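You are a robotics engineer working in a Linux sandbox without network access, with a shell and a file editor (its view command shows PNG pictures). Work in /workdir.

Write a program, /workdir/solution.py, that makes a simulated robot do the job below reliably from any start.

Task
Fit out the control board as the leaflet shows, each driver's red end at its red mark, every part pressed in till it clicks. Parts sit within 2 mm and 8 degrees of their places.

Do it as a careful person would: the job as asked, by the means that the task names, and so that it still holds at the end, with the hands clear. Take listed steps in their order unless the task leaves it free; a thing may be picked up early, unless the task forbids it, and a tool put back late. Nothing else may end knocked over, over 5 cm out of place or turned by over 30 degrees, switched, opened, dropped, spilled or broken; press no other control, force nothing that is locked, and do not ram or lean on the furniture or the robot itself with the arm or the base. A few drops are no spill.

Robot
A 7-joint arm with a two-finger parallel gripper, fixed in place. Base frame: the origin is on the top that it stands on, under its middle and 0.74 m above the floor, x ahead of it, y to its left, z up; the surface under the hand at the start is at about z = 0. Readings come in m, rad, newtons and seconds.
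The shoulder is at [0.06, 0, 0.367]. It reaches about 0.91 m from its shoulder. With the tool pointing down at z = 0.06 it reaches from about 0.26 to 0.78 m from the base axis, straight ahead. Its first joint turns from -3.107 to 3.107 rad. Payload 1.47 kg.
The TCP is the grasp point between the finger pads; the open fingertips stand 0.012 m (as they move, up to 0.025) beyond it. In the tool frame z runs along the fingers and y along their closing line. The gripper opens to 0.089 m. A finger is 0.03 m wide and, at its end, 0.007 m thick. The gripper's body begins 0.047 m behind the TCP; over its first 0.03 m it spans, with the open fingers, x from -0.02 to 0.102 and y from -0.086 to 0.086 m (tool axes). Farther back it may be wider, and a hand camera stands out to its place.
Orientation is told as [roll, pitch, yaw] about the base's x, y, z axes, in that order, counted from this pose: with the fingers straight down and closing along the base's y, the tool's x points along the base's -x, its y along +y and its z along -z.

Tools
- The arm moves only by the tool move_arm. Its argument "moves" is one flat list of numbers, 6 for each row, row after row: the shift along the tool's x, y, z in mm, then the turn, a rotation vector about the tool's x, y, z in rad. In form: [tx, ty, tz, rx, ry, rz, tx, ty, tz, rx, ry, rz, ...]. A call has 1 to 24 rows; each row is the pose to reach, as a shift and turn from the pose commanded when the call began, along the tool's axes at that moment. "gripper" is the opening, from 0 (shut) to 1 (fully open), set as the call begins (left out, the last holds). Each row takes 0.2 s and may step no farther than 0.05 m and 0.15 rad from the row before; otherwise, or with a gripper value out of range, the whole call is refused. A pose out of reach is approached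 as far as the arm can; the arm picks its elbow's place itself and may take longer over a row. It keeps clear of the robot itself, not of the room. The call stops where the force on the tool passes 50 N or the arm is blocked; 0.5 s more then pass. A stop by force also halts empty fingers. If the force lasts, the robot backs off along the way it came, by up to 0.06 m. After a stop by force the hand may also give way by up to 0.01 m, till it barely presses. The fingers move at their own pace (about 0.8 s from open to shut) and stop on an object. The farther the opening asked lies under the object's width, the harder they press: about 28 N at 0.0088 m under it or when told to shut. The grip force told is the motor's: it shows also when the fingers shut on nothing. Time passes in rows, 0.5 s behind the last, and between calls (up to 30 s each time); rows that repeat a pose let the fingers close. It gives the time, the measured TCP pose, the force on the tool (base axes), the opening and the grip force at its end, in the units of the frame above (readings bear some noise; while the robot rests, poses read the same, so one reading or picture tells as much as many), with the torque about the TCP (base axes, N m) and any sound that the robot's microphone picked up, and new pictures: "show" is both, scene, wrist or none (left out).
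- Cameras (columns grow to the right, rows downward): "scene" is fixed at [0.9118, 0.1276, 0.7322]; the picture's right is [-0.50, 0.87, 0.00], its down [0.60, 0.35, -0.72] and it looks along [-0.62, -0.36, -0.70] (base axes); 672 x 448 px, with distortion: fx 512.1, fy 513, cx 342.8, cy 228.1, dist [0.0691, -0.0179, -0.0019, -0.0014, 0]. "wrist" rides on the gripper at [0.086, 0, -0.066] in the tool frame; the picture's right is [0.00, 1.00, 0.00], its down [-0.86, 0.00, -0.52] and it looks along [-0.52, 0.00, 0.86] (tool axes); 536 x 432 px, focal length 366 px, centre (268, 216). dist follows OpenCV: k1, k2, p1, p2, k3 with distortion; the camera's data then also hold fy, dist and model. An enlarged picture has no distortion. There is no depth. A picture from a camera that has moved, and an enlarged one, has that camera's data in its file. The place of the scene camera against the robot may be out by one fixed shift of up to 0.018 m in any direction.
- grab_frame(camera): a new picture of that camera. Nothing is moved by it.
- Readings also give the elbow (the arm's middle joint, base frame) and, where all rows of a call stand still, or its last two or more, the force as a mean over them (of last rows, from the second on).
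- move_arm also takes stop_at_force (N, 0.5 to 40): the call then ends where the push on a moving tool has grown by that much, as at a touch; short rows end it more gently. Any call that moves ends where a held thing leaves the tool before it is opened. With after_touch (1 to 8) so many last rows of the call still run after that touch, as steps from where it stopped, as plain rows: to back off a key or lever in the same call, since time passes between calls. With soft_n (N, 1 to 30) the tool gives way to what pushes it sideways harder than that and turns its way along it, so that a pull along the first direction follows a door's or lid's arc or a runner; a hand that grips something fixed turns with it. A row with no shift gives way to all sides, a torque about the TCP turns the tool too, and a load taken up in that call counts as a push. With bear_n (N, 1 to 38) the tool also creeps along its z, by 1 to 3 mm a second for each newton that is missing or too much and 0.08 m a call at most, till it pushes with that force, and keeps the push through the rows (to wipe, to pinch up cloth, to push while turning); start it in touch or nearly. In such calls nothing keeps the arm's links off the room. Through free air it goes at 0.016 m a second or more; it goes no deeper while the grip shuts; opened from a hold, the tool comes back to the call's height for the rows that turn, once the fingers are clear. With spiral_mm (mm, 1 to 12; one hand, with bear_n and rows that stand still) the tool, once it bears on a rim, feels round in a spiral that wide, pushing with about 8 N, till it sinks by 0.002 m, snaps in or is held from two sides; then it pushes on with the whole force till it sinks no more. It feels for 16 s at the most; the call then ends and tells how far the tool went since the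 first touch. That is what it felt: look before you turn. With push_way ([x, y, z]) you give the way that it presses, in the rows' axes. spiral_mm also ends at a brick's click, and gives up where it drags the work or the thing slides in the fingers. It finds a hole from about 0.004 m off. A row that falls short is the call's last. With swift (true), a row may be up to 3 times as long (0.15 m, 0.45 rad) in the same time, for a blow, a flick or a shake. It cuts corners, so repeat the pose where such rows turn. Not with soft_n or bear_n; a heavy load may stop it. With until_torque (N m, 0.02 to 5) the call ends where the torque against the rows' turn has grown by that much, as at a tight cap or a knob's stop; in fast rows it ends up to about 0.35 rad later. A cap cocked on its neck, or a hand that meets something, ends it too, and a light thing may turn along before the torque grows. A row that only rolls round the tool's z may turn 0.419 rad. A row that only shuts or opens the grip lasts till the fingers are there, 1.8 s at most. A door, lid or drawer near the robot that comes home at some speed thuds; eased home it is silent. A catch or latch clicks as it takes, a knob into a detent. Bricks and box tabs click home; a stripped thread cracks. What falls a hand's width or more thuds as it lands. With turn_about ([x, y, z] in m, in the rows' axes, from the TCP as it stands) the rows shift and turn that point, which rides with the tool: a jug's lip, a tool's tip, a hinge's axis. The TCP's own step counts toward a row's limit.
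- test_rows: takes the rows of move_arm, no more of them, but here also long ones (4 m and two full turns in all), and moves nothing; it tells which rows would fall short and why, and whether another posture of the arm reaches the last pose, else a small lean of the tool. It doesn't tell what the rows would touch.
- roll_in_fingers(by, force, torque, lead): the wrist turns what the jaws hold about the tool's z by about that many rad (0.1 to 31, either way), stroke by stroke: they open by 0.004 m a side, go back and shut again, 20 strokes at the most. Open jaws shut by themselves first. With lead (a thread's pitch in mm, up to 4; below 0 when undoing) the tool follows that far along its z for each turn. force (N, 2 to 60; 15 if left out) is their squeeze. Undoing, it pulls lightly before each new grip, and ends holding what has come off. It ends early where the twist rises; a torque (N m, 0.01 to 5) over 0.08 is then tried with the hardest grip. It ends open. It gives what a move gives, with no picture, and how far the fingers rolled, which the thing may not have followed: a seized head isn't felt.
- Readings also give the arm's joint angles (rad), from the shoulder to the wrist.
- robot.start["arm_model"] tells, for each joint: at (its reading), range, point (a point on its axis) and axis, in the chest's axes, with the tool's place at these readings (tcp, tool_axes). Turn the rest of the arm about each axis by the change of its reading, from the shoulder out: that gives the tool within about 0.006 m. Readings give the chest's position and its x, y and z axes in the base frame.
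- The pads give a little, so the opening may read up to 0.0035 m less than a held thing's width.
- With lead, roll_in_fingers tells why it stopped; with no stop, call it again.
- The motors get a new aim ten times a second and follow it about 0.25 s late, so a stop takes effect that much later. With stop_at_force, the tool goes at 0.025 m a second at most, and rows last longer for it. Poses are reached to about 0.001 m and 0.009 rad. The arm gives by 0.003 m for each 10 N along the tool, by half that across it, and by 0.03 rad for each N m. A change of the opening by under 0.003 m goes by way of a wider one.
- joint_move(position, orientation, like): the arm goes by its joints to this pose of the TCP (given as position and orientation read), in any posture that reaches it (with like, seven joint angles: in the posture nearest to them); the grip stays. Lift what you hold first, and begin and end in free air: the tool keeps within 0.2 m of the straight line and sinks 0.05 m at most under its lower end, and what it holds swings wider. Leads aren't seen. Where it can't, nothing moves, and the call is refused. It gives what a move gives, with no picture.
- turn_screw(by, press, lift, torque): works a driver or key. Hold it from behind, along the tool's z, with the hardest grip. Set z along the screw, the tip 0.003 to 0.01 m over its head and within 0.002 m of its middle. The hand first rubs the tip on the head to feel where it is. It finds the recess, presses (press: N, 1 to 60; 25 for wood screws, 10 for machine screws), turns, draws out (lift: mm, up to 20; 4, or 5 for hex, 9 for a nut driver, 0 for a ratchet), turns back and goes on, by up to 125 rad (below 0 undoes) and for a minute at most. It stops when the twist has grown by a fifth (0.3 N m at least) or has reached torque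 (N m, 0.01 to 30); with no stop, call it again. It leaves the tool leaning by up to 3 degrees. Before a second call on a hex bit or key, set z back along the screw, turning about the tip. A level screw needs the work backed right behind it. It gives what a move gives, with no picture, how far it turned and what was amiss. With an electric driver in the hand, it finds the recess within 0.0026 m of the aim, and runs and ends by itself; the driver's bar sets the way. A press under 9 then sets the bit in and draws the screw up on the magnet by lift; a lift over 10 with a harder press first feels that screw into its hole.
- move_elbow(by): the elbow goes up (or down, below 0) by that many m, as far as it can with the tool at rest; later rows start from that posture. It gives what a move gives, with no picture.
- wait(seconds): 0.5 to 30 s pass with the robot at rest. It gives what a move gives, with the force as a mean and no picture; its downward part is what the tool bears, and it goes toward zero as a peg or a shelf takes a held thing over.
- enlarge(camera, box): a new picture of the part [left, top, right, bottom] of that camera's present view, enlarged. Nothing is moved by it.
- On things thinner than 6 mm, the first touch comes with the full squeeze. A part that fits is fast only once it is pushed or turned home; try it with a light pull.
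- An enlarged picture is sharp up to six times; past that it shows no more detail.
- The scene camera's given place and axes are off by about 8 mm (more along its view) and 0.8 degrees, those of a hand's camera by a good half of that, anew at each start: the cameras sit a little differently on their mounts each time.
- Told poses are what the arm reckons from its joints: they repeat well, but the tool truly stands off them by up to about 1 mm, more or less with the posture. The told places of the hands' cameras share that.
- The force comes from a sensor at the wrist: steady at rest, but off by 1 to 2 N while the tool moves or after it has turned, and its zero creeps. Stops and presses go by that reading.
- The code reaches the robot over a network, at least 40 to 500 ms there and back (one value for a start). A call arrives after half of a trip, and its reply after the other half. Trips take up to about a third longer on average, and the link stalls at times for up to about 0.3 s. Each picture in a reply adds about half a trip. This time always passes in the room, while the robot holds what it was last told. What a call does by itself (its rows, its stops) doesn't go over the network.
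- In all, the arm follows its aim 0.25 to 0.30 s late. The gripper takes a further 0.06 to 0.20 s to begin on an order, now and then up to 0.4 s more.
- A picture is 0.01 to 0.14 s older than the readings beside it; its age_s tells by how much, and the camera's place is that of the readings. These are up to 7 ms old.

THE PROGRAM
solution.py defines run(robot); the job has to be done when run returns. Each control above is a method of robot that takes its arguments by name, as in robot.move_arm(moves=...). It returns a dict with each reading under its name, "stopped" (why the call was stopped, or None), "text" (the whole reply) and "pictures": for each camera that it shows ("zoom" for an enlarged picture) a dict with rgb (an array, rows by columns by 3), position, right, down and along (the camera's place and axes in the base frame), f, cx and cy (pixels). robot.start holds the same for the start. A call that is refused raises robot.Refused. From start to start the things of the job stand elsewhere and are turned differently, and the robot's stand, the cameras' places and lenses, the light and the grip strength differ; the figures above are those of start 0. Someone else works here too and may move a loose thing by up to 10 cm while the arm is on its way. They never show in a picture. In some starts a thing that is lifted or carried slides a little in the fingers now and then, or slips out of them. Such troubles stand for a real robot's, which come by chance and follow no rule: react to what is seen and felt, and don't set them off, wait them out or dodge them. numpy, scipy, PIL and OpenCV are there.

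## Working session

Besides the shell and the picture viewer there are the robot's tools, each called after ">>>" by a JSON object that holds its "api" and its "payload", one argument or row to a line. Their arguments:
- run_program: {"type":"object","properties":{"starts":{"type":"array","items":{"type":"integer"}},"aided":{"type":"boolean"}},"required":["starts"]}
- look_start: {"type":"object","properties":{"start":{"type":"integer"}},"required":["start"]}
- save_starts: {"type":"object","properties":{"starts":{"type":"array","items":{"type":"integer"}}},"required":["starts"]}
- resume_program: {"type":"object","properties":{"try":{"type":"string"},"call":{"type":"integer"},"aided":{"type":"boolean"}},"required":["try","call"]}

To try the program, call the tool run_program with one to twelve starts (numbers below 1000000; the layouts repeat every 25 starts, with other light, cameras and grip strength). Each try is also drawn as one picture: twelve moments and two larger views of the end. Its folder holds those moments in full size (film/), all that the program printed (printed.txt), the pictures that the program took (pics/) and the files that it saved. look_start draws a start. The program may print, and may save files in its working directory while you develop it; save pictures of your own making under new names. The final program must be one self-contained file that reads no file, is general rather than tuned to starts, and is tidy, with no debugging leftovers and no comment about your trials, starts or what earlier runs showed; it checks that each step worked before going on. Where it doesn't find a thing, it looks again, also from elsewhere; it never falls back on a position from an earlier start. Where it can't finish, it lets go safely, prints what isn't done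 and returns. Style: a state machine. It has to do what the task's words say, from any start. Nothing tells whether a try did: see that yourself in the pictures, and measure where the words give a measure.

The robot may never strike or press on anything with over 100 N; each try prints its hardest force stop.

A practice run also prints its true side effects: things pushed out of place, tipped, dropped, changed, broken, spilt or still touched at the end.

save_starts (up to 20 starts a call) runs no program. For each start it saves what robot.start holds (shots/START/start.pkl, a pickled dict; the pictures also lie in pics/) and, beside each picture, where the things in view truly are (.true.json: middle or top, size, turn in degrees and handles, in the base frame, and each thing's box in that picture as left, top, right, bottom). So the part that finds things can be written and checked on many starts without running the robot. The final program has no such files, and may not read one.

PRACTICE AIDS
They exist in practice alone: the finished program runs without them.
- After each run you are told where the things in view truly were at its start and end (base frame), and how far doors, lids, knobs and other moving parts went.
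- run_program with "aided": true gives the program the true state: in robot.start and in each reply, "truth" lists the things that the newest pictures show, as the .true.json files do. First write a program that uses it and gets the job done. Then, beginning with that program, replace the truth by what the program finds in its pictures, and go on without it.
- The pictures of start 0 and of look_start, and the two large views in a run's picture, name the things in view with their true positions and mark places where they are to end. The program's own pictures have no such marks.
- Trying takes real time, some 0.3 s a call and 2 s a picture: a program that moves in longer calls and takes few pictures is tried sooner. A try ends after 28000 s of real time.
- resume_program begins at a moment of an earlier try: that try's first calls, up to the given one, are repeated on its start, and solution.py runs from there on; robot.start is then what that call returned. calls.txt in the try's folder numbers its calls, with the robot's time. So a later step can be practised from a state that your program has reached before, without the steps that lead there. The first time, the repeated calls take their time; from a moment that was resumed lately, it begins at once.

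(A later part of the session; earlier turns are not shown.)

```bash
cd /workdir && cat src/30_vision.py src/40_arm.py
```

```text
# ----------------------------------------------------------------------------
# Vision: pictures, and fitting the shapes to them.
# ----------------------------------------------------------------------------


def ramp(x, width):
    return np.clip(0.5 + x / width, 0, 1)


def likeness(hsv, material):
    """How much pixels look like a material (an index, or an array of them), from 0 to 1."""
    hue, spread, s0, s1, v0, v1 = np.moveaxis(LOOK_TABLE[material], -1, 0)
    h, s, v = np.moveaxis(hsv, -1, 0)
    s = s + COLOURED[material] * np.clip(v - 0.85, 0, 0.17)   # glare washes colours out
    return (ramp(spread - np.abs((h - hue + 180) % 360 - 180), 8) * ramp(np.minimum(s - s0, s1 - s), 0.12)
            * ramp(v - v0, 0.06) * ramp(v1 - v, 0.12) * ramp(GREENEST[material] - s * np.cos((h - 120) * DEG), 0.06))


def to_hsv(image):
    return cv2.cvtColor(np.maximum(image, 1e-3), cv2.COLOR_RGB2HSV)


def first_hit(things, eye, rays):
    """How far, in its own lengths, each ray goes before it meets one of the things, and what material it meets."""
    depth, material, directions = np.full(len(rays), np.inf), np.zeros(len(rays), int), unit(rays)
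    for thing in things:
        shape, offset = thing.kind.shape, thing.middle - eye
        near = np.flatnonzero(offset @ offset - np.maximum(directions @ offset, 0) ** 2 < shape.radius ** 2)
        if len(near):
            hits, boxes, _ = shape.cast(apply(inverse(thing.T), eye), rays[near] @ thing.T[:3, :3])
            first = hits < depth[near]
            depth[near[first]], material[near[first]] = hits[first], shape.material[boxes[first]]
    return depth, material


class View:
    """A picture with the pose of its camera (x right, y down, z ahead)."""

    def __init__(self, picture, correction=None, gains=1.0):
        self.rgb, self.gains = picture["rgb"], gains
        self.height, self.width = self.rgb.shape[:2]
        u, _, vt = np.linalg.svd(np.column_stack([picture[k] for k in ("right", "down", "along")]))
        self.told = pose(u @ vt, 1000 * np.asarray(picture["position"]))
        self.T = self.told if correction is None else self.told @ correction
        self.f, self.centre = picture["f"], np.array([picture["cx"], picture["cy"]]) - 0.5
        self.tool = self.told @ inverse(CAMERA)
        self.hiding = []   # known things that may hide others
        self.blurred = {}

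    @property
    def eye(self):
        return self.T[:3, 3]

    def image(self, blur=0.7):
        if blur not in self.blurred:
            self.blurred[blur] = cv2.GaussianBlur(self.rgb * np.float32(self.gains / 255), (0, 0), blur)
        return self.blurred[blur]

    def sample(self, uv, blur=0.7):
        uv = uv.astype(np.float32)
        return cv2.remap(self.image(blur), uv[..., 0], uv[..., 1], cv2.INTER_LINEAR, borderMode=cv2.BORDER_REPLICATE)

    def likeness(self, points, material):
        """How much the picture looks like a material at a grid of points."""
        return likeness(to_hsv(self.sample(self.project(points), 1.0)), MATERIALS.index(material))

    def project(self, points):
        local = (points - self.eye) @ self.T[:3, :3]
        return self.centre + self.f * local[..., :2] / np.maximum(local[..., 2:], 1.0)

    def rays(self, uv):
        xy = (uv - self.centre) / self.f
        return np.concatenate([xy, np.ones_like(xy[..., :1])], -1) @ self.T[:3, :3].T

    def on_level(self, uv, z):
        rays = self.rays(np.asarray(uv, float))
        return self.eye + rays * ((z - self.eye[2]) / np.minimum(rays[..., 2:], -1e-3))

    def shows(self, uv, margin=0):
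        return ((uv >= margin) & (uv <= [self.width - 1 - margin, self.height - 1 - margin])).all(-1)

    def scale_at(self, point):
        """Pixels to the mm."""
        return self.f / max((point - self.eye) @ self.T[:3, 2], 1.0)

    def hidden_from(self, rays):
        """How far along each ray a known thing begins to hide the rest."""
        return first_hit(self.hiding, self.eye, rays)[0]

    def sees(self, points, margin=0):
        """Which of the points are in the picture and not behind a known thing."""
        seen = self.shows(self.project(points), margin)
        seen[seen] = self.hidden_from(points[seen] - self.eye) > 1
        return seen

    def overlooks(self, points, margin=0):
        """Which of the points are seen from near enough, and steeply enough, to tell what lies there."""
        offsets = points - self.eye
        ranges = np.linalg.norm(offsets, axis=1)
        return self.sees(points, margin) & (ranges < 520) & (-offsets[:, 2] > 0.55 * ranges)


class Edges:
    """The edge points of a shape that a view should show, and where the picture has them."""

    def __init__(self, shape, T, view, limit=500):
        self.view, self.shape = view, shape
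        eye = apply(inverse(T), view.eye)
        sight = unit(eye - shape.edge)
        facing1, facing2 = (sight * shape.side1).sum(1) > 0, (sight * shape.side2).sum(1) > 0
        index = np.flatnonzero((facing1 | facing2) & view.shows(view.project(apply(T, shape.edge)), 4))
        self.spacing = shape.spacing * max(len(index) / (2 * limit), 1)
        if len(index) > 2 * limit:
            index = index[np.linspace(0, len(index) - 1, 2 * limit).astype(int)]
        index = index[shape.cast(eye, shape.edge[index] - eye, 0.03)[0] > 1]
        index = index[view.hidden_from(apply(T, shape.edge[index]) - view.eye) > 0.994]
        points, outward = shape.edge[index], shape.side1[index] + shape.side2[index]
        across = unit(np.cross(shape.along[index], sight[index]))
        across *= np.where((across * outward).sum(1) < 0, -1, 1)[:, None]
        step = across * 1.5 / view.scale_at(T[:3, 3])
        faces = []
        for side in (-step, step):
            depth, hit, axis = shape.cast(eye, points + side - eye)
            faces.append(np.where(np.isfinite(depth), 3 * shape.material[hit] + axis, 0))
        keep = faces[0] != faces[1]
        crease = (facing1 & facing2)[index, None]
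        self.rounding = (np.where(crease, unit(outward), across) - outward)[keep]
        self.index, self.across = index[keep], across[keep]
        self.inner, self.outer = faces[0][keep] // 3, faces[1][keep] // 3
        self.points = points[keep] + self.rounding * shape.bevel[shape.edge_box[self.index], None]

    def search(self, T, reach):
        """Look across each edge, up to reach mm to both sides, for the best step of colour."""
        view, rows = self.view, np.arange(len(self.index))
        uv = view.project(apply(T, self.points))
        tangent = unit(view.project(apply(T, self.points + 0.1 * self.shape.along[self.index])) - uv)
        normal = tangent[:, ::-1] * [-1, 1]
        normal *= np.sign(((view.project(apply(T, self.points + 0.1 * self.across)) - uv) * normal).sum(1))[:, None]
        self.reach = max(reach * view.scale_at(T[:3, 3]), 1.5)
        pitch = 0.5 if self.reach < 7 else 1.0
        offsets = pitch * np.arange(-math.ceil(self.reach / pitch) - 5, math.ceil(self.reach / pitch) + 6)
        line = uv[:, None] + offsets[:, None] * normal[:, None]
        profile = sum(view.sample(line + k * tangent[:, None]) for k in (-1.5, 0, 1.5)) / 3
        slope = np.linalg.norm(profile[:, 2:] - profile[:, :-2], axis=2)[:, 3:-3] / (2 * pitch)
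        hsv = to_hsv(profile)
        inside = likeness(hsv, self.inner[:, None]) - likeness(hsv, self.outer[:, None])
        agreement = np.clip(inside[:, :-10] - inside[:, 10:], -0.2, 1)
        peak = slope[:, 1:-1] * (slope[:, 1:-1] >= np.maximum(slope[:, 2:], slope[:, :-2]))
        offsets = offsets[5:-5]
        merit = np.sqrt(peak) * (0.3 + agreement) * np.exp(-(offsets / self.reach) ** 2)
        best = merit.argmax(1)
        a, b, c = (slope[rows, best + k] for k in range(3))
        self.miss = offsets[best] + pitch * np.clip(0.5 * (a - c) / np.minimum(a - 2 * b + c, -1e-9), -0.5, 0.5)
        self.found, self.normal = uv + self.miss[:, None] * normal, normal
        self.strength = np.clip(peak[rows, best] / 0.012 - 0.4, 0, 1)
        self.weight = self.strength * (0.25 + 0.75 * np.maximum(agreement[rows, best], 0))
        self.weight *= np.where(self.inner == self.outer, 0.5, 1)

    def linearised(self, T):
        """Residuals in pixels, and their derivatives by a twist of the shape."""
        view, points = self.view, apply(T, self.points)
        local = (points - view.eye) @ view.T[:3, :3]
        xy = local[:, :2] / local[:, 2:]
        gradient = (np.c_[self.normal, -(self.normal * xy).sum(1)] * view.f / local[:, 2:]) @ view.T[:3, :3].T
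        residual = ((view.centre + view.f * xy - self.found) * self.normal).sum(1)
        return residual, np.c_[gradient, np.cross(points - T[:3, 3], gradient)]


def stiffness(shift, twist, axes=None):
    """The weight matrix of a prior with these standard deviations (along the given axes)."""
    axes = np.kron(np.eye(2), np.eye(3) if axes is None else axes)
    return axes @ np.diag(1 / np.r_[np.broadcast_to(shift, 3), np.broadcast_to(twist, 3)] ** 2) @ axes.T


def fit_edges(shape, T, views, prior, reaches, anchor=None, limit=500):
    """Move a shape till its edges lie on those in the views. Gives the pose, its weight matrix,
    the share of the edges that were found in place, and the length of all that should show."""
    anchor = T if anchor is None else anchor
    weight, support, length = prior, 0.0, 0.0
    for reach in reaches:
        sets = [e for e in (Edges(shape, T, view, limit) for view in views) if len(e.index) > 5]
        if not sets:
            break
        for edges in sets:
            edges.search(T, reach)
        residual, jacobian = (np.concatenate(x) for x in zip(*(e.linearised(T) for e in sets)))
        trust = np.concatenate([e.weight for e in sets])
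        scale = np.concatenate([np.full(len(e.index), max(e.reach / 4, 0.5)) for e in sets])
        offset, step = difference(T, anchor), np.zeros(6)
        for widen in (3, 2, 1.5, 1, 1, 1):
            w = 0.1 * trust / ((widen * scale) ** 2 + (residual + jacobian @ step) ** 2)
            weight = (jacobian.T * w) @ jacobian + prior
            step = -np.linalg.solve(weight, (jacobian.T * w) @ residual + prior @ offset)
        T = nudged(T, step)
        lengths = np.concatenate([np.where(e.inner == e.outer, 0.3, 1) * e.spacing for e in sets])
        close = np.exp(-((residual + jacobian @ step) / np.maximum(2 * scale, 1.5)) ** 2)
        support, length = np.average(close * np.concatenate([e.strength for e in sets]), weights=lengths, returned=True)
    return T, weight, support, length


class Patch:
    """A square of a view about a point, resampled, for comparing areas of colour with a shape."""

    def __init__(self, view, middle, radius, cell):
        self.view, self.middle, self.cell = view, middle, cell
        self.pitch = cell * view.scale_at(middle)
        steps = np.arange(-round(radius / cell), round(radius / cell) + 1) * self.pitch
        self.uv = view.project(middle) + np.stack(np.meshgrid(steps, steps), -1)
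        self.hsv = to_hsv(view.sample(self.uv, max(0.7, round(0.8 * self.pitch) / 2)))
        self.rays = view.rays(self.uv)
        self.hidden, backdrop = (x.reshape(self.uv.shape[:2]) for x in first_hit(view.hiding, view.eye, self.rays.reshape(-1, 3)))
        self.novel = 1 - likeness(self.hsv, backdrop)   # what the known things do not account for
        self.usable = view.shows(self.uv) & (self.hidden > (middle - view.eye) @ view.T[:3, 2])
        self.maps = {}

    def likeness(self, material):
        if material not in self.maps:
            self.maps[material] = likeness(self.hsv, material)
        return self.maps[material]

    def draw(self, shape, T):
        """The materials that the shape would show: a window of the patch, and its labels."""
        cells = (self.view.project(apply(T, shape.corners.reshape(-1, 3))) - self.uv[0, 0]) / self.pitch
        x0, y0 = np.clip(np.floor(cells.min(0)), 0, len(self.uv) - 1).astype(int)
        x1, y1 = np.clip(np.ceil(cells.max(0)), 0, len(self.uv) - 1).astype(int) + 1
        window = np.s_[y0:y1, x0:x1]
        depth, hit, _ = shape.cast(apply(inverse(T), self.view.eye), self.rays[window].reshape(-1, 3) @ T[:3, :3])
        seen = np.isfinite(depth) & (depth < self.hidden[window].ravel())
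        return window, np.where(seen, shape.material[hit], 0).reshape(y1 - y0, x1 - x0)

    def gain(self, material, colours):
        """What each cell speaks for showing this material rather than the background."""
        key = (material, colours)
        if key not in self.maps:
            claimed = np.max([self.likeness(c) for c in colours], axis=0)
            own = self.likeness(material)
            if COLOURED[material]:
                gain = own + claimed * self.novel - 1
            elif MATERIALS[material] == "metal":
                gain = 0 * own
            else:
                gain = 0.3 * (own * (1 - claimed) * (1 + self.novel) - 1)
            self.maps[key] = (gain * self.usable).astype(np.float32)
        return self.maps[key]

    def slide(self, shape, T, colours):
        """Slide the shape over the patch to where it suits best. Gives its merit and pose."""
        window, labels = self.draw(shape, T)
        total = sum(cv2.matchTemplate(self.gain(m, colours), (labels == m).astype(np.float32), cv2.TM_CCORR)
                    for m in set(shape.material))
        _, merit, _, (x, y) = cv2.minMaxLoc(total)
        shift = self.view.T[:3, :2] @ [x - window[1].start, y - window[0].start] * self.cell
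        return merit * self.cell ** 2, shifted(T, shift)

    def compare(self, shape, T, colours):
        """The merit of a pose (mm^2), and how well the area of the shape's own colour is matched (0 to 1)."""
        window, labels = self.draw(shape, T)
        merit = sum(self.gain(m, colours)[window][labels == m].sum() for m in set(shape.material))
        own = ((labels == colours[0]) & self.usable[window]).astype(np.uint8)
        near = cv2.dilate(np.pad(own, 6), np.ones((13, 13), np.uint8)) > 0
        seen = self.likeness(colours[0]) * self.usable
        beyond = np.pad(seen * self.novel, 6)[window[0].start:window[0].stop + 12, window[1].start:window[1].stop + 12]
        excess = (beyond * near * np.pad(labels == 0, 6, constant_values=True)).sum()
        return merit * self.cell ** 2, (seen[window] * own).sum() / max(own.sum() + excess, 50 / self.cell ** 2)


def find_footprints(kind, views, centre, reach, yaws, cell=3.0):
    """Places where the views, laid flat, show the footprint of a kind: (score, pose), the best first."""
    material, level, granted, rectangles = FOOTPRINTS[kind]
    steps = np.arange(-reach, reach + 1, cell)
    grid = np.stack([*np.meshgrid(steps + centre[0], steps + centre[1]), np.full((len(steps),) * 2, level)], -1)
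    total, count = np.zeros((2, len(steps), len(steps)), np.float32)
    for view in views:
        seen = view.sees(view.on_level(view.project(grid), 0), 2)
        total += seen * view.likeness(grid, material)
        count += seen
    evidence = 2 * np.where(count > 0, total / np.maximum(count, 1), np.float32(granted)) - 1
    spans = [(weight, *box(material, x, y, 0)[1:3]) for weight, x, y in rectangles]
    size = round(max(np.linalg.norm(np.maximum(np.abs(lo), np.abs(hi))) for _, lo, hi in spans) / cell)
    offsets = np.stack(np.meshgrid(*[np.arange(-size, size + 1) * cell] * 2), -1)
    scores = []
    for yaw in yaws:
        local = offsets @ turn(EZ * yaw)[:2, :2]
        template = sum(weight * ramp(np.minimum(local - lo[:2], hi[:2] - local).min(-1), cell) for weight, lo, hi in spans)
        template /= np.abs(template).sum()
        scores.append(cv2.filter2D(evidence, -1, template.astype(np.float32), borderType=cv2.BORDER_REPLICATE))
    best, which = np.max(scores, 0), np.argmax(scores, 0)
    peaks = np.argwhere(best >= cv2.dilate(best, np.ones((9, 9), np.uint8)))
    peaks = sorted(map(tuple, peaks), key=lambda p: -best[p])[:12]
    return [(best[p], flat_pose(*grid[p][:2], yaws[which[p]])) for p in peaks]


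def centred_leaflet(T, views):
    """A pose of the leaflet's face, slid along its foot to where the views show most paper."""
    x, z = np.meshgrid(np.arange(-500, 501, 2.0), np.arange(6, 60, 4.0))
    grid = apply(T, np.stack([x, 0 * x, z], -1))
    evidence = sum(view.sees(grid, 2) * (view.likeness(grid, "paper") - 0.4) for view in views).sum(0)
    width = round(LEAFLET.shape.high[0])
    return shifted(T, T[:3, 0] * x[0, np.convolve(evidence, np.ones(width), "same").argmax()])


def distinct(candidates, count, apart):
    """The best poses among these (merit, pose) whose orientations lie apart."""
    kept = []
    for _, T in sorted(candidates, key=lambda c: -c[0]):
        if len(kept) < count and all(np.sum(T[:3, :3] * other[:3, :3]) < 1 + 2 * math.cos(apart) for other in kept):
            kept.append(T)
    return kept


class Match:
    """A pose of a part that has been fitted to a view, and how well it suits."""

    def __init__(self, kind, T, view, prior, reaches, anchor=None, limit=500, patch=None):
        self.kind, self.view = kind, view
        self.T, _, self.support, length = fit_edges(kind.shape, T, [view], prior, reaches, anchor, limit)
        patch = patch or Patch(view, apply(self.T, kind.shape.middle), kind.shape.radius + 3, 0.3)
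        self.area, self.overlap = patch.compare(kind.shape, self.T, kind.colours)
        self.quality = self.overlap * (0.5 + 0.5 * self.support)
        self.found = self.support * length
        self.evidence = self.found / (length + 20)   # a few edges prove little
        self.merit = self.area + 170 * self.evidence
        self.good = self.support > 0.6 and self.quality + self.support > 1.15 or self.evidence > 0.75
        self.sure = self.quality > 0.68 and self.support > 0.79
        self.followed = self.good or self.support > 0.72   # enough for a part that was expected there


def recognise(kind, view, middle, orientations, shakes=0):
    """The pose, near a point and near one of the orientations, in which a part suits the view best.
    Till one is sure, the best so far are shaken and fitted anew, so many times over."""
    shape, chance = kind.shape, np.random.default_rng(0)
    coarse, fine = (Patch(view, middle, shape.radius + 14, cell) for cell in (0.8, 0.35))
    slack, firm = stiffness((2, 2, 8), 0.2, view.T[:3, :3]), stiffness((1.5, 1.5, 5), 0.12, view.T[:3, :3])

    def slid(R, point):
        return coarse.slide(shape, pose(R, point - R @ shape.middle), kind.colours)

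    def shaken(T):
        point = apply(T, shape.middle)
        return slid(turn(chance.normal(0, 0.2, 3)) @ T[:3, :3], point + chance.normal(0, 6) * unit(point - view.eye))[1]

    def roughly(T):
        T = fit_edges(kind.outline, T, [view], slack, (3, 2, 1.2, 0.8), limit=120)[0]
        match = Match(kind, T, view, firm, (0.8,), limit=120, patch=fine)
        return match.merit, match.T

    def best_of(poses):
        return max((Match(kind, T, view, firm, (1.0, 0.6, 0.35), patch=fine) for T in poses), key=lambda m: m.merit)

    rough = [roughly(T) for T in distinct([slid(R, middle) for R in orientations], 12, 0.3)]
    for count in range(shakes + 1):
        if count:
            rough += [roughly(shaken(T @ twin)) for T in distinct(rough, 3, 0.4) for twin in 2 * kind.twins]
        best = best_of(distinct(rough, 4, 0.2))
        best = best_of(best.T @ twin for twin in kind.twins)
        if best.sure or best.support < 0.25 + 0.08 * count:
            break
        rough.append((best.merit, best.T))
    return best

# ----------------------------------------------------------------------------
# The arm.
# ----------------------------------------------------------------------------

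FINGERS_DOWN = np.diag([-1.0, 1.0, -1.0])
CAMERA_TILT = 0.544
CAMERA = pose(np.column_stack([EY, (-math.cos(CAMERA_TILT), 0, -math.sin(CAMERA_TILT)),
                               (-math.sin(CAMERA_TILT), 0, math.cos(CAMERA_TILT))]), (86.2, 0, -65.1))
WIDEST = 88.9
GIVE = 0.3   # mm that the arm yields for each N along the tool


class Kinematics:
    """Joint angles to poses and back, for many at once."""

    LEVER = 200.0   # mm that count as much as one rad
    LINK_BALLS = ((2, 4, 75.0, 1), (4, 5, 56.0, 6), (5, 7, 50.0, 2))   # from joint, to joint, radius, count

    def __init__(self, start):
        model = start["arm_model"]
        chest = pose(np.array(start["chest axes"]).T, 1000 * np.array(start["chest position"]))
        self.rest, self.limits = np.array(model["at"]), np.array(model["range"]).T + [[0.15], [-0.15]]
        self.limits[0, 3], self.limits[1, 3] = 0.62, self.limits[1, 3] + 0.05
        self.axes = unit(np.array(model["axis"]) @ chest[:3, :3].T)
        self.points = apply(chest, 1000 * np.array(model["point"]))
        self.tool = chest @ pose(np.array(model["tool_axes"]).T, 1000 * np.array(model["tcp"]))
        self.tool[:3, :3] = turn(rotvec(self.tool[:3, :3]))

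    def forward(self, joints):
        """The tool's poses, and the joints' points and axes."""
        R, t, points, axes = np.eye(3), np.zeros((len(joints), 3)), [], []
        for axis, point, angle in zip(self.axes, self.points, (joints - self.rest).T):
            K = np.cross(np.eye(3), axis)
            points.append(R @ point + t)
            R = R @ (np.eye(3) + np.sin(angle)[:, None, None] * K + (1 - np.cos(angle))[:, None, None] * (K @ K))
            t = points[-1] - R @ point
            axes.append(R @ axis)
        poses = np.tile(np.eye(4), (len(joints), 1, 1))
        poses[:, :3, :3], poses[:, :3, 3] = R, t
        return poses @ self.tool, np.stack(points, 1), np.stack(axes, 1)

    def balls(self, joints):
        """Balls that cover the elbow, the forearm and the wrist: their middles and radii."""
        points = self.forward(joints)[1]
        middles = [points[:, a - 1] + share * (points[:, b - 1] - points[:, a - 1])
                   for a, b, _, count in self.LINK_BALLS for share in np.arange(1, count + 1) / count]
        return np.stack(middles, 1), np.concatenate([[radius] * count for _, _, radius, count in self.LINK_BALLS])

    def inverse(self, goals, near=None):
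        """Joint angles for the goals, with the elbow up or else near a given posture, and how
        awkward each is (infinite if it is out of reach)."""
        joints = np.zeros((len(goals), 7))
        if near is None:
            wrist = goals[:, :3, 3] - 240 * goals[:, :3, 2] - self.points[0]
            joints[:] = (0, 0.4, 0, 1.8, 0, 0.9, 0)
            joints[:, 0] = np.arctan2(wrist[:, 1], wrist[:, 0])
            miss = rotvec(goals[:, :3, :3].transpose(0, 2, 1) @ self.forward(joints)[0][:, :3, :3])
            joints[:, 6] = wrap(-miss[:, 2])
            liked, liking = np.zeros(7), np.array([0, 0, 60, 0, 8, 0, 0])
        else:
            joints[:] = liked = near
            liking = np.full(7, 10)
        for step in range(28):
            poses, points, axes = self.forward(joints)
            miss = np.c_[goals[:, :3, 3] - poses[:, :3, 3],
                         self.LEVER * rotvec(goals[:, :3, :3] @ poses[:, :3, :3].transpose(0, 2, 1))]
            jacobian = np.concatenate([np.cross(axes, poses[:, None, :3, 3] - points), self.LEVER * axes], 2)
            beyond = joints - np.clip(joints, *self.limits)
            if near is None and step < 14:
                joints[:, 6], beyond[:, 6] = wrap(joints[:, 6]), 0
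            barrier, damping = 3000.0 * (beyond != 0), 4000.0 * 0.7 ** step + 20
            normal = jacobian @ jacobian.transpose(0, 2, 1) + np.eye(7) * (liking + barrier + damping)[:, None]
            pull = (jacobian @ miss[..., None])[..., 0] - liking * (joints - liked) - barrier * beyond
            change = np.linalg.solve(normal, pull[..., None])[..., 0]
            joints += change / np.maximum(np.abs(change).max(1, keepdims=True) / 0.5, 1)
        ease = np.linalg.svd(jacobian, compute_uv=False)[:, -1]
        awkward = np.abs(joints[:, 2]) + 0.2 * np.abs(joints[:, 4]) + 15 / np.maximum(ease, 1)
        reached = (np.linalg.norm(miss, axis=1) < 1.5) & (np.abs(beyond).max(1) < 0.05) & (ease > 10)
        return joints, np.where(reached, awkward, np.inf)


class Trouble(Exception):
    """A step did not work."""


class Arm:
    """The robot's controls, in this program's units."""

    def __init__(self, robot):
        self.robot, self.kinematics = robot, Kinematics(robot.start)
        self.clicks = 0        # how many have been heard
        self.note(robot.start)
        self.aim = self.tool   # the commanded pose
        self.asked = WIDEST    # the commanded opening

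    def note(self, reply):
        R = Rotation.from_euler("xyz", reply["orientation"]).as_matrix() @ FINGERS_DOWN
        self.tool = pose(R, 1000 * np.array(reply["position"]))
        self.joints, self.opening = np.array(reply["joint angles"]), 1000 * reply["gripper_width"]
        self.force, self.stopped, self.text = np.array(reply["ft_force"]), reply["stopped"], reply["text"]
        self.laden = self.opening > 2 and reply["gripper_force"] > 1.5   # the fingers press on something
        self.clicks += bool(re.search(r"heard:.*(snap|click)", self.text))

    def rows(self, poses):
        local = [inverse(self.aim) @ T for T in poses]
        return [float(x) for T in local for x in np.r_[T[:3, 3], rotvec(T[:3, :3])]]

    def slide(self, *goals, step=20.0, **options):
        """Go through the goals in straight lines, step mm to a row. Tells whether it got there."""
        path = [self.aim]
        for goal in goals:
            start, twist = path[-1], difference(goal, path[-1])
            count = math.ceil(max(np.linalg.norm(twist[:3]) / step, np.linalg.norm(twist[3:]) / 0.08, 1e-3))
            path += [nudged(start, twist * (k + 1) / count) for k in range(count)]
        for first in range(1, len(path), 24):
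            piece = path[first:first + 24]
            self.note(self.robot.move_arm(moves=self.rows(piece), **options))
            if self.stopped:
                self.aim = self.reached_on(path[first - 1:first + 24])
                return False
            self.aim = piece[-1]
        if np.linalg.norm(self.aim[:3, 3] - self.tool[:3, 3]) > 3 + 1.5 * GIVE * np.linalg.norm(self.force):
            self.aim = self.tool
            return False
        return True

    def reached_on(self, path):
        """The place on a path that the tool has come to."""
        fine = [nudged(a, difference(b, a) * share) for a, b in zip(path, path[1:]) for share in np.linspace(0, 1, 11)]
        nearest = min(fine, key=lambda T: np.linalg.norm(T[:3, 3] - self.tool[:3, 3]))
        return nearest if np.linalg.norm(nearest[:3, 3] - self.tool[:3, 3]) < 2.5 else self.tool

    def swing(self, goal, joints):
        """Go by the joints. Tells whether the robot took the order."""
        angles = Rotation.from_matrix(goal[:3, :3] @ FINGERS_DOWN).as_euler("xyz")
        try:
            self.note(self.robot.joint_move(position=(goal[:3, 3] / 1000).tolist(), orientation=angles.tolist(),
                                            like=joints.tolist()))
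        except self.robot.Refused:
            return False
        self.aim = self.tool if self.stopped else goal
        if self.stopped or np.linalg.norm(goal[:3, 3] - self.tool[:3, 3]) > 6:
            raise Trouble(f"the arm did not get through ({self.stopped})")
        return True

    def grip(self, opening):
        if abs(opening - self.asked) > 0.5:
            self.asked = min(opening, WIDEST)
            self.note(self.robot.move_arm(moves=[0.0] * 18, gripper=self.asked / WIDEST))
            for _ in range(3):
                before = self.opening
                if abs(before - self.asked) < 1.0:
                    break
                self.rest()
                if abs(self.opening - before) < 0.5:
                    break

    def rest(self):
        self.note(self.robot.wait(seconds=0.5))
```

```bash
cd /workdir && cat src/20_models.py; grep -n "^def \|^class \|    def " src/10_geometry.py; cat dev/hooks.py dev/hooks2.py
```

```text
# ----------------------------------------------------------------------------
# The things: their looks and measures.
# ----------------------------------------------------------------------------

# Hue and its tolerance (degrees), range of saturation, range of brightness,
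# all after the picture has been balanced on the table top.
LOOKS = {
    "none": (0, 400, 9, 9, 9, 9),
    "blue": (220, 19, 0.36, 9, 0.02, 9),
    "gold": (38, 18, 0.52, 9, 0.08, 9),
    "red": (2, 14, 0.45, 9, 0.10, 9),
    "yellow": (47, 11, 0.47, 9, 0.10, 9),
    "green": (122, 23, 0.34, 9, 0.10, 9),
    "orange": (24, 12, 0.50, 9, 0.12, 9),
    "purple": (288, 40, 0.18, 9, 0.06, 9),
    "teal": (193, 13, 0.40, 9, 0.06, 9),
    "pcb": (125, 45, 0.24, 9, -9, 0.50),
    "white": (0, 400, -9, 0.25, 0.58, 9),
    "black": (0, 400, -9, 0.32, -9, 0.30),
    "metal": (0, 400, -9, 0.45, -9, 9),
    "grey": (0, 400, -9, 0.24, 0.12, 9),
    "paper": (0, 400, -9, 0.35, 0.30, 9),
    "hole": (0, 400, -9, 9, -9, 0.10),
}
MATERIALS = list(LOOKS)
LOOK_TABLE = np.array(list(LOOKS.values()), np.float32)
COLOURED = LOOK_TABLE[:, 1] <= 40
GREENEST = np.array([0.07 if m in ("white", "grey", "paper") else 9 for m in LOOKS], np.float32)   # the table has 0.14
TABLE_COLOUR = np.array([0.47, 0.50, 0.41], np.float32)
FILM = 0.02   # the thickness given to prints and labels


class Kind:
    """A sort of thing: what it looks like, and the room that it takes."""

    def __init__(self, name, boxes, solid=None, berth=0.8, spacing=1.0):
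        self.name, self.shape = name, Shape(boxes, spacing)
        self.solid = Solid.of(solid or [b for b in boxes if min(np.subtract(b[2], b[1])) > 2 * FILM], berth)
        self.colours = tuple(m for m in dict.fromkeys(self.shape.material) if COLOURED[m])


class PartKind(Kind):
    """A part for the board. Its frame lies in the face that meets the socket, z up.

    handles: (number of a box of the solid, axis along which the fingers close, cost of using it).
    """

    def __init__(self, name, boxes, solid, handles, symmetric=False, outline=None):
        super().__init__(name, boxes, solid, spacing=0.7)
        self.outline = Shape(outline or boxes, 1.2)   # its looks without the details that repeat
        self.handles, self.symmetric = handles, symmetric
        self.perches = []   # poses in which it may lie over the corner of a rack, x pointing out
        self.points, self.skin = self.shape.corners.reshape(-1, 3), self.solid.skin(1.5)
        self.foot = -self.shape.low[2]   # how far it reaches into its socket
        body = pose(position=self.solid.middle[0])   # the twins are the half turns that leave its body as it is
        self.twins = [body @ pose(turn(axis * math.pi)) @ inverse(body) for axis in (0 * EX, EX, EY, EZ)]
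        volumes = np.prod(self.shape.hi - self.shape.lo, axis=1)
        self.centroid = np.average((self.shape.lo + self.shape.hi) / 2, axis=0, weights=volumes)
        self.rests = []   # (pose on a level top, angle by which it may be tipped), upright first
        for down in sorted(np.unique(ConvexHull(self.points).equations[:, :3].round(3), axis=0), key=lambda n: n[2]):
            R = aligning(unit(down), -EZ)
            points, centroid = self.points @ R.T, R @ self.centroid
            floor = points[:, 2].min()
            outline = cv2.convexHull(points[points[:, 2] < floor + 0.1, :2].astype(np.float32))
            margin = cv2.pointPolygonTest(outline, tuple(centroid[:2]), True)
            if margin > 0.3 and all(R[2] @ other[2, :3] < 0.997 for other, _ in self.rests):
                self.rests.append((pose(R, (*-centroid[:2], -floor)), math.atan2(margin, centroid[2] - floor)))

    def lowest(self, T):
        return apply(T, self.points)[:, 2].min()


def driver(name, sink, pcb):
    block = box(sink, 11.0, (-8.6, 5.35), (4.1, 17.0))
    base = [box(pcb, 15.25, (-10.2, 6.6), (2.45, 4.1), 0.15), box("red", 15.25, (6.6, 10.2), (2.45, 4.1), 0.15)]
    base += [box("black", span(x, 2.5), 20.4, (0, 2.45), 0.15) for x in (-6.35, 6.35)]
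    fins = [box(sink, 11.0, (-8.6, 5.35), (4.1, 6.25))]
    fins += [box(sink, 11.0, span(-1.63 + (k - 2.5) * 2.6, 1.06), (6.25, 17.0), 0.1) for k in range(6)]
    pins = [box("gold", span(x, 0.72), span((k - 3.5) * 2.54, 0.72), (-6.1, 0)) for x in (-6.35, 6.35) for k in range(8)]
    solid = [block, box(pcb, 15.2, 20.3, (0, 4.1)), box("gold", 13.4, 18.5, (-6.1, 0))]
    handles = [(0, 0, 0.0), (0, 1, 0.1), (1, 0, 0.5), (1, 1, 0.5)]
    return PartKind(name, fins + base + pins, solid, handles, outline=[block] + base)


def fuse(name, colour):
    boxes = [box(colour, 19.0, 4.05, (0, 10.3), 0.48), box(colour, 19.08, 5.29, (10.3, 12.3), 0.48),
             box("metal", span(-4.64, 5.24), 0.7, (-6.5, 0)), box("metal", span(4.64, 5.24), 0.7, (-6.5, 0))]
    solid = [box(colour, 19.0, 4.6, (0, 12.3)), box("metal", 14.5, 0.7, (-6.5, 0))]
    kind = PartKind(name, boxes, solid, [(0, 0, 0.0), (0, 1, 0.0)], symmetric=True)
    for flat, _ in sorted(kind.rests, key=lambda rest: rest[1])[-2:]:
        flat = flat_pose(0, 0, -heading(flat[:3, 2])) @ flat
        kind.perches.append(shifted(flat, -EX * apply(flat, (0, 0, 11.8))[0]))
    return kind


def plug(name, poles):
    half = 1.5 + 2.54 * poles
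    boxes = [box("green", 2 * half, (-8.0, 7.06), (0, 12.1), 0.55),
             box("green", (1.04 - half, half - 3.8), 5.92, (-7.9, 0), 0.3),
             box("green", (half - 1.68, half - 0.19), (0.9, 3.1), (-7.9, 0), 0.3)]
    solid = list(boxes)
    for x in (np.arange(poles) - (poles - 1) / 2) * 5.08:
        boxes.append(box("black", span(x, 3.3), span(1.24, 4.5), (12.1, 12.1 + FILM)))
        boxes.append(box("metal", span(x, 3.35), (-8.0 - FILM, -8.0), span(7.05, 3.48)))
    return PartKind(name, boxes, solid, [(0, 0, 0.0), (0, 1, 0.0)])


def relay():
    solid = [box("orange", 29.05, 13.1, (0, 17.3), 1.0), box("metal", span(-10.0, 0.8), 6.5, (-6.1, 0)),
             box("metal", span(7.0, 6.5), 0.8, (-6.1, 0))]
    mark = box("black", span(9.58, 4.74), 8.9, (17.3, 17.3 + FILM))
    return PartKind("relay", solid + [mark], solid, [(0, 1, 0.0), (0, 0, 0.2)])


def stick():
    boxes = [box("purple", 17.85, 8.8, (0, 33.8), 1.86), box("metal", 12.0, 4.5, (-10.0, 0))]
    return PartKind("stick", boxes, boxes, [(0, 1, 0.0), (0, 0, 0.2)], symmetric=True)


AXIS_DRIVER, EXTRUDER_DRIVER = driver("axis driver", "blue", "white"), driver("extruder driver", "gold", "black")
RED_FUSE, YELLOW_FUSE = fuse("red fuse", "red"), fuse("yellow fuse", "yellow")
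NARROW_PLUG, WIDE_PLUG = plug("narrow plug", 2), plug("wide plug", 4)
RELAY, STICK = relay(), stick()
PART_KINDS = (AXIS_DRIVER, EXTRUDER_DRIVER, RED_FUSE, YELLOW_FUSE, NARROW_PLUG, WIDE_PLUG, RELAY, STICK)

# The board's frame lies on the table under its middle: x from socket X to E1, y toward the red marks.
PCB_TOP = 11.15


class Socket:
    """A place on the board: the part that it takes, and the pose that the part has in it."""

    def __init__(self, name, kind, x, y, size, material, holes):
        self.name, self.kind, top = name, kind, PCB_TOP + size[2]
        self.seat = pose(position=(x, y, top))
        self.boxes = [box(material, span(x, size[0]), span(y, size[1]), (PCB_TOP, top))]
        self.boxes += [box("hole", span(x + dx, wide), span(y + dy, deep), (top, top + FILM))
                       for dx, dy, wide, deep in holes]


def driver_socket(name, kind, x):
    return Socket(name, kind, x, 27, (18.07, 23.25, 8.36), "black", [(dx, 0, 2.35, 19.8) for dx in (-6.35, 6.35)])


def fuse_socket(name, kind, x):
    return Socket(name, kind, x, -6, (22.07, 9.09, 9.86), "black", [(0, 0, 16.0, 2.27)])


def plug_socket(name, kind, x):
    half = kind.shape.high[0]
    return Socket(name, kind, x, -36, (2 * half + 4.27, 11.1, 10.93), "green",
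                  [(-1.41, 0, 2 * half - 3.29, 7.38), (half - 0.91, 2.0, 2.9, 3.85)])


# In the order of the leaflet's steps.
SOCKETS = (
    driver_socket("X", AXIS_DRIVER, -58), driver_socket("Y", AXIS_DRIVER, -29), driver_socket("Z", AXIS_DRIVER, 0),
    driver_socket("E0", EXTRUDER_DRIVER, 29), driver_socket("E1", EXTRUDER_DRIVER, 58),
    fuse_socket("20 A", YELLOW_FUSE, -24), fuse_socket("10 A", RED_FUSE, -58),
    plug_socket("HOT END", NARROW_PLUG, -16), plug_socket("FAN", NARROW_PLUG, 17),
    plug_socket("24 V IN", WIDE_PLUG, -55),
    Socket("RELAY", RELAY, 55, -35, (31.05, 15.07, 7.92), "black", [(-10, 0, 2.3, 8.4), (7, 0, 8.4, 2.3)]),
    Socket("USB", STICK, 58, -10, (16.06, 8.9, 12.9), "metal", [(0, 0, 13.5, 6.0)]),
)


def board():
    def label(colour, x, y):
        return box(colour, span(x, 18.1), y, (PCB_TOP, PCB_TOP + FILM))

    rim = (0.3, PCB_TOP + 1.65)
    boxes = [box("pcb", 162, 106, (0.3, PCB_TOP)), box("black", span(16, 14), span(-6, 14), (0.3, PCB_TOP + 1.35))]
    boxes += [b for socket in SOCKETS for b in socket.boxes]
    for k, x in enumerate(range(-58, 59, 29)):
        boxes += [label("blue" if k < 3 else "yellow", x, (7.37, 14.48)),
                  box("red", span(x, 18.0), (38.68, 44.56), (PCB_TOP, PCB_TOP + 2.7))]
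    boxes += [label("red", -58, (-18.57, -11.46)), label("yellow", -24, (-18.57, -11.46))]
    for side in (-1, 1):
        boxes += [box("teal", 171.9, span(side * 55.48, 4.95), rim, 0.5), box("teal", span(side * 83.47, 4.95), 106, rim, 0.5),
                  box("teal", span(side * 97, 22), 23.85, (0.3, 4.65), 0.5)]
    solid = [b for b in boxes if min(np.subtract(b[2], b[1])) > 2 * FILM]
    solid += [box("metal", span(x, 7), span(48.5, 7), (0, PCB_TOP + 11)) for x in (-43.5, -14.5, 14.5, 43.5)]
    solid += [box("metal", span(x, 11), 11, (0, 8)) for x in (-99, 99)]
    solid += [box("metal", span(x, 6), span(y, 6), (0, PCB_TOP + 2.5)) for x in (-75, 75) for y in (-47, 47)]
    solid += [box("metal", span(32, 10), span(-5.9, 5), (0, PCB_TOP + 4))]
    return Kind("board", boxes, solid, spacing=1.5)


BOARD = board()
TABLE = Solid.of([box("none", 4000, 4000, (-100, 0))], 0.3)
RACK_TOP = 15.0
RACK = Kind("rack", [box("grey", 160, 38, (0, RACK_TOP))], spacing=2.0)

# The leaflet's frame lies in the middle of its foot, z up its face, which leans back.
LEAFLET_LEAN = pose(turn(-EX * 26.8 * DEG))
LEAFLET = Kind("leaflet", [box("paper", 420, (0, 1), (0, 297))], [box("paper", 420, (0, 170), (0, 297))],
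               berth=5.0, spacing=6.0)

# What tells a thing from above: a material, its height, the likeness granted to what cannot be seen,
# and rectangles (weight, x, y) that add up.
FOOTPRINTS = {
    BOARD: ("teal", PCB_TOP, 0.0, [(-0.3, 200, 144), (1.3, 174, 118), (-1.15, 158, 102), (0.6, (86, 108), 24),
                                   (0.6, (-108, -86), 24)]),
    RACK: ("grey", RACK_TOP, 0.5, [(-0.6, 180, 58), (1.6, 160, 38)]),
    LEAFLET: ("paper", 0.0, 0.5, [(-0.7, 480, 40), (1.7, 420, (0, 20))]),
}

# In the base frame: the robot's own plate, foot, column and pole.
STAND = Kind("stand", [box("black", 274, (-130, 210), (67, 101)), box("grey", 220, 110, (0, 67)),
                       box("grey", 184, 184, (0, 67)), box("grey", 110, 220, (0, 67)),
                       box("white", span(60, 104), 104, (101, 330)), box("white", (-50, 10), 70, (101, 170)),
                       box("black", span(-80, 60), span(150, 60), (0, 1200))], berth=3.0, spacing=50.0)

# In the board's frame: the part of the bench that belongs to this job. The arm stays inside FENCE.
WORK_AREA = np.array([[-430, -300], [520, 300]])
FENCE = Kind("fence", [box("none", 3000, (390, 500), (0, 1500)), box("none", (610, 700), 3000, (0, 1500)),
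                       box("none", (-1500, -545), (180, 400), (0, 285)), box("none", (-1500, -520), 3000, (0, 70))],
             spacing=1e3)


def fingertip(opening):
    """How far the fingertips stand beyond the TCP; they swing on an arc."""
    return 25.2 - 55 + math.sqrt(55 ** 2 - min(opening / 2 - 8.5, 36) ** 2)


@functools.lru_cache(maxsize=None)
def hand(opening, sweep=0):
    """The gripper with its camera, in the tool's frame, and the room that it takes to open by sweep more."""
    inner, tip = opening / 2, fingertip(opening)
    fingers, berths = [], []
    for side in (-1, 1):
        for x, outer, z, berth in ((30, 6, (-38, 0), 0.0), (17, 15, (-45, -6), 0.0), (26, 24, (-72, -38), 1.0),
                                   (14, 52, (-95, -53), 1.5)):
            fingers.append(box("black", x, sorted((side * inner, side * (inner + outer + sweep / 2))), np.add(z, tip)))
            berths.append(berth)
    body = [box("white", 50, 102, (-80, -46)), box("white", 76, 104, (-200, -80)), box("black", (-57, -30), 35, (-115, -75)),
            box("black", (70, 92), 28, (-84, -52)), box("black", (90, 103), 28, (-84, -59)),
            box("black", (30, 80), 14, (-128, -70))]
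    return Kind("hand", fingers, fingers + body, berth=np.r_[berths, [2.5] * len(body)], spacing=100.0)
22:def pose(rotation=None, position=(0, 0, 0)):
30:def inverse(T):
34:def apply(T, points):
38:def turn(vector):
42:def rotvec(R):
46:def unit(v):
50:def wrap(angle):
54:def shifted(T, shift):
58:def nudged(T, twist):
63:def difference(A, B):
68:def flat_pose(x, y, yaw, z=0.0):
72:def aligning(a, b):
80:def heading(v):
84:def box(material, x, y, z, bevel=0.0):
90:def span(middle, size):
97:class Shape:
100:    def __init__(self, boxes, spacing=1.0):
127:    def cast(self, origin, rays, shrink=0.0):
143:class Solid:
146:    def __init__(self, middle, axes, half, berth):
150:    def of(cls, boxes, berth=0.0):
155:    def joined(cls, solids):
158:    def at(self, T):
161:    def with_berth(self, berth):
164:    def skin(self, spacing):
172:    def near(self, point, reach):
176:    def distances(self, points):
182:    def clearance(self, poses, other, enough=3.0):
196:def box_gaps(middle_a, axes_a, half_a, middle_b, axes_b, half_b):

# ---- development hooks (not part of the final program) ----
import time, pickle, os
np.set_printoptions(precision=2, suppress=True, linewidth=170)
_LOG = open("log.txt", "w"); _T0 = time.time(); _N = [0]
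def log(*a): _LOG.write(" ".join(["%5.0f" % (time.time() - _T0)] + [str(x) for x in a]) + "\n"); _LOG.flush()
def pstr(T): return "(%.1f %.1f %.1f) yaw %.1f tilt %.1f" % (*T[:3, 3], heading(T[:3, 0]) / DEG, math.acos(np.clip(abs(T[2, 2]), 0, 1)) / DEG if T[2,2]<0 and False else math.acos(np.clip(T[2, 2], -1, 1)) / DEG)
def overlay(view, items, name, text=""):
    im = np.ascontiguousarray((255 * np.clip(view.rgb * (view.gains / 255), 0, 1) ** .75).astype("u1"))
    for shape, T in items:
        e = Edges(shape, T, view, 3000)
        for p in view.project(apply(T, e.points)): cv2.circle(im, tuple(int(round(v * 16)) for v in p), 10, (255, 0, 255), -1, cv2.LINE_AA, 4)
    _N[0] += 1; os.makedirs("dbg", exist_ok=True)
    cv2.putText(im, f"{_N[0]} {name} {text}", (3, 14), 0, 0.5, (255, 255, 0), 1)
    cv2.imwrite(f"dbg/{_N[0]:03d}_{name}.jpg", im[:, :, ::-1]); return _N[0]
def dump(n, view, **more):
    hid = [(t.kind.name, t.T, t.kind.shape.boxes if t.kind.name in ("hand", "stray") else None) for t in view.hiding]
    pickle.dump(dict(rgb=cv2.imencode(".png", view.rgb)[1], T=view.T, told=view.told, f=view.f, centre=view.centre, gains=view.gains, hiding=hid, **more), open(f"dbg/{n:03d}.pkl", "wb"))
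def hook(cls, name):
    def deco(fn):
        old = getattr(cls, name)
        setattr(cls, name, lambda self, *a, **k: fn(old, self, *a, **k))
    return deco
_LAST = {}
@hook(Sight, "view_of")
def _(old, self, *a, **k):
    _LAST["view"] = v = old(self, *a, **k); return v
@hook(Sight, "snap")
def _(old, self):
    _LAST["wide"] = v = old(self); return v
@hook(Sight, "settle")
def _(old, self, m, view):
    r = old(self, m, view); _LAST["match"] = (m, r); return r
@hook(Sight, "identify")
def _(old, self, wide, pixel, kinds):
    t = time.time(); part = old(self, wide, pixel, kinds)
    if kinds:
        m0, m = _LAST["match"]; v = _LAST["view"]
        n = overlay(v, [(m.kind.shape, m.T)], "id", "%s q%.2f s%.2f %s" % (m.kind.name, m.quality, m.support, "rest" if m is not m0 else "FREE"))
        dump(n, v, kinds=[k.name for k in kinds], middle=wide.on_level(pixel, 10), kind=m.kind.name, pose=m.T)
        log(f"  #{n} id", m.kind.name if part else "STRAY " + m.kind.name, "mid", apply(m.T, m.kind.shape.middle).round(1), "yaw %.0f tilt %.0f" % (heading(m.T[:3, 0]) / DEG, math.acos(np.clip(m.T[2, 2], -1, 1)) / DEG),
            "q %.2f s %.2f (free %.2f %.2f low %.1f)" % (m.quality, m.support, m0.quality, m0.support, m0.kind.lowest(m0.T)), "rest" if m is not m0 else "FREE", "d %.0f" % np.linalg.norm(m.T[:3, 3] - v.eye), "%.1fs" % (time.time() - t))
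    return part
@hook(Sight, "scan")
def _(old, self, *a, **k):
    r = old(self, *a, **k); w = self.world; v = _LAST["wide"]
    n = overlay(v, [(t.kind.shape, t.T) for t in w.things()], "scan"); dump(n, v, things=[(t.kind.name, t.T) for t in w.things()])
    log(f"#{n} scan: loose", len(w.loose), "racks", len(w.racks), "strays", len(w.strays)); return r
@hook(Sight, "find_board")
def _(old, self):
    r = old(self); w = self.world
    if r: overlay(_LAST["view"], [(BOARD.shape, w.board.T)], "board")
    log("board", r and pstr(w.board.T), "gains", self.gains); return r
@hook(Sight, "find_leaflet")
def _(old, self):
    r = old(self); w = self.world
    n = overlay(_LAST["view"], [(LEAFLET.shape, w.leaflet.T)] if r else [], "leaflet"); dump(n, _LAST["view"], board=w.board.T)
    log("leaflet", r and (pstr(w.leaflet.T), apply(w.leaflet.T @ inverse(LEAFLET_LEAN), (0, 96.5, 0)))); return r
@hook(Sight, "calibrate")
def _(old, self):
    r = old(self); log("calib", r, pstr(self.world.board.T), difference(self.correction, np.eye(4)) * [1, 1, 1, 1000, 1000, 1000]); return r
_fit = fit_edges
def fit_edges(shape, T, views, *a, **k):
    r = _fit(shape, T, views, *a, **k)
    if shape is BOARD.shape: log("   boardfit", r[0][:3, 3], "yaw %.2f" % (heading(r[0][:3, 0]) / DEG), "tilt", 1000 * r[0][2, :2], "s %.2f" % r[2])
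    if shape is LEAFLET.shape: log("   leaffit", r[0][:3, 3], "s %.2f" % r[2], np.linalg.inv(r[1])[:2, :2].trace())
    return r
_ff = find_footprints
def find_footprints(kind, *a, **k):
    r = _ff(kind, *a, **k); log("   footprints", kind.name, [round(float(s), 2) for s, _ in r[:6]]); return r
@hook(Arm, "swing")
def _(old, self, goal, joints):
    r = old(self, goal, joints)
    if not r or np.abs(self.joints - joints).max() > 0.25 or np.linalg.norm(self.force) > 4: log("   swing", r, joints, "got", self.joints, "F", self.force)
    return r

def tw(d): return "[%.2f %.2f %.2f | %.1f %.1f %.1f]" % (*d[:3], *(d[3:] / DEG))
def last_line(arm): return " ".join(l for l in arm.text.splitlines() if not l.startswith(("position", "orientation", "joint", "elbow", "chest", "ft_force", "gripper_", "wrist_t", "time_s"))).replace("the force on the tool changed by as much as was asked; the commanded pose now lies on the row's line, as far along as the tool got", "force")[:200]
def rel(T, seat): return tw(difference(inverse(seat) @ T, np.eye(4)))
@hook(Sight, "refit")
def _(old, self, part, T, *a, **k):
    m = old(self, part, T, *a, **k)
    n = overlay(m.view, [(m.kind.shape, m.T)], "refit", "q%.2f s%.2f" % (m.quality, m.support)); dump(n, m.view, kind=m.kind.name, pose=m.T, guess=T)
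    _LAST["refit"] = m; _LAST["rtext"] = f"#{n} q %.2f s %.2f" % (m.quality, m.support)
    if not _LAST.get("gripping"): log("  refit", _LAST["rtext"], tw(difference(m.T, T)))
    return m
@hook(Sight, "measure_grip")
def _(old, self):
    p = self.world.held; g = p.grip; _LAST["gripping"] = True; r = old(self); _LAST["gripping"] = False; job = _LAST["job"]
    log("  grip", _LAST["rtext"], "" if r else "BAD", "change", tw(difference(p.grip, g)), "w %.1f" % self.arm.opening, ("OFF " + rel(self.arm.tool @ p.grip, job.seat)) if _LAST["state"] in ("align", "feel") else ""); return r
@hook(Sight, "board_from_here")
def _(old, self, socket):
    r = old(self, socket); v = _LAST["view"]
    n = overlay(v, [(BOARD.shape, r)], "socket"); dump(n, v, board=r); _LAST["board"] = r
    log(f"  #{n} board here", tw(difference(r @ socket.seat, self.world.board.T @ socket.seat))); return r
@hook(Planner, "plan")
def _(old, self, part, *a, **k):
    t = time.time(); r = old(self, part, *a, **k)
    sl = lambda T: math.acos(np.clip(-T[2, 2], -1, 1)) / DEG
    log("  plan", part.kind.name, r and "w%.1f slant %.0f>%.0f final %s to %s grip %s" % (r.width, sl(r.taking.path()[2]) if r.taking else -1, sl(r.leaving.path()[2]), r.final, r.leaving.part_pose[:3, 3].round(), inverse(r.leaving.grasp)[:3, 3].round(1)), "%.1fs" % (time.time() - t)); return r
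@hook(Planner, "pluck")
def _(old, self, part):
    t = time.time(); r = old(self, part)
    log("  PLUCK plan", part.kind.name, r and "w%.1f slant %.0f" % (r.width, math.acos(np.clip(-r.taking.path()[2][2, 2], -1, 1)) / DEG), "%.1fs" % (time.time() - t)); return r
@hook(Arm, "note")
def _(old, self, reply):
    old(self, reply)
    if self.stopped and _LAST.get("state") != "press" or "heard" in self.text: log("   ! t%.0f" % reply["time_s"], self.tool[:3, 3], "F", self.force, last_line(self))
    _LAST["time"] = reply["time_s"]
@hook(Arm, "grip")
def _(old, self, opening):
    old(self, opening)
    if abs(opening - self.opening) > 1 or _LAST.get("state") == "grasp": log("   fingers %.1f -> %.1f" % (opening, self.opening), "F", self.force, re.search(r"gripper_force: (\S+)", self.text).group(1))
_print = print
import sys, traceback
def print(*a):
    log("PRINT", *a); _print(*a)
    if sys.exc_info()[0] not in (None, Trouble): log("EXC", traceback.format_exc()); _print("EXC", traceback.format_exc()[-600:])
_CAP = [7000]
def _state(name):
    @hook(Job, name)
    def _(old, self, *a):
        _LAST["job"], _LAST["state"] = self, name
        if name not in ("choose", "plan", "arrive", "lift", "grasp"): log("==", name.upper(), self.socket.name if self.socket else "", "t%.0f" % _LAST["time"])
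        if time.time() - _T0 > _CAP[0] and not self.world.held or time.time() - _T0 > _CAP[0] + 120: print("DEV CAP"); return None
        r = old(self, *a)
        if name == "press" and r == self.release: log("CLICK", self.socket.name, "cam %.0f" % (heading(inverse(self.world.board.T)[:3, :3] @ (apply(self.arm.tool, CAMERA[:3, 3]) - self.seat[:3, 3])) / DEG), tw(np.kron(np.eye(2), self.world.board.T[:3, :3].T) @ difference(self.arm.tool @ self.part.grip, self.seat)), "pokes", self.pokes)
        if name == "release": log("SEATED", self.socket.name, "pokes", self.pokes, "carries", self.carries, rel(_LAST["refit"].T, self.sight.board_from_here(self.socket) @ inverse(self.world.board.T) @ self.part.T), self.socket in self.world.seated)
        return r
for _n in "choose inspect plan reach grasp bring set_down arrive align press feel release check search rake recover push_home finish replan give_up lift lay_down look_for_it make_out pluck".split():
    if hasattr(Job, _n): _state(_n)

@hook(Arm, "slide")
def _(old, self, *a, **k):
    r = old(self, *a, **k); job = _LAST.get("job")
    if job and _LAST["state"] == "press": log("   PRESS", k["stop_at_force"], "at", rel(self.tool @ job.part.grip, job.seat), "w %.1f" % self.opening)
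    return r
```

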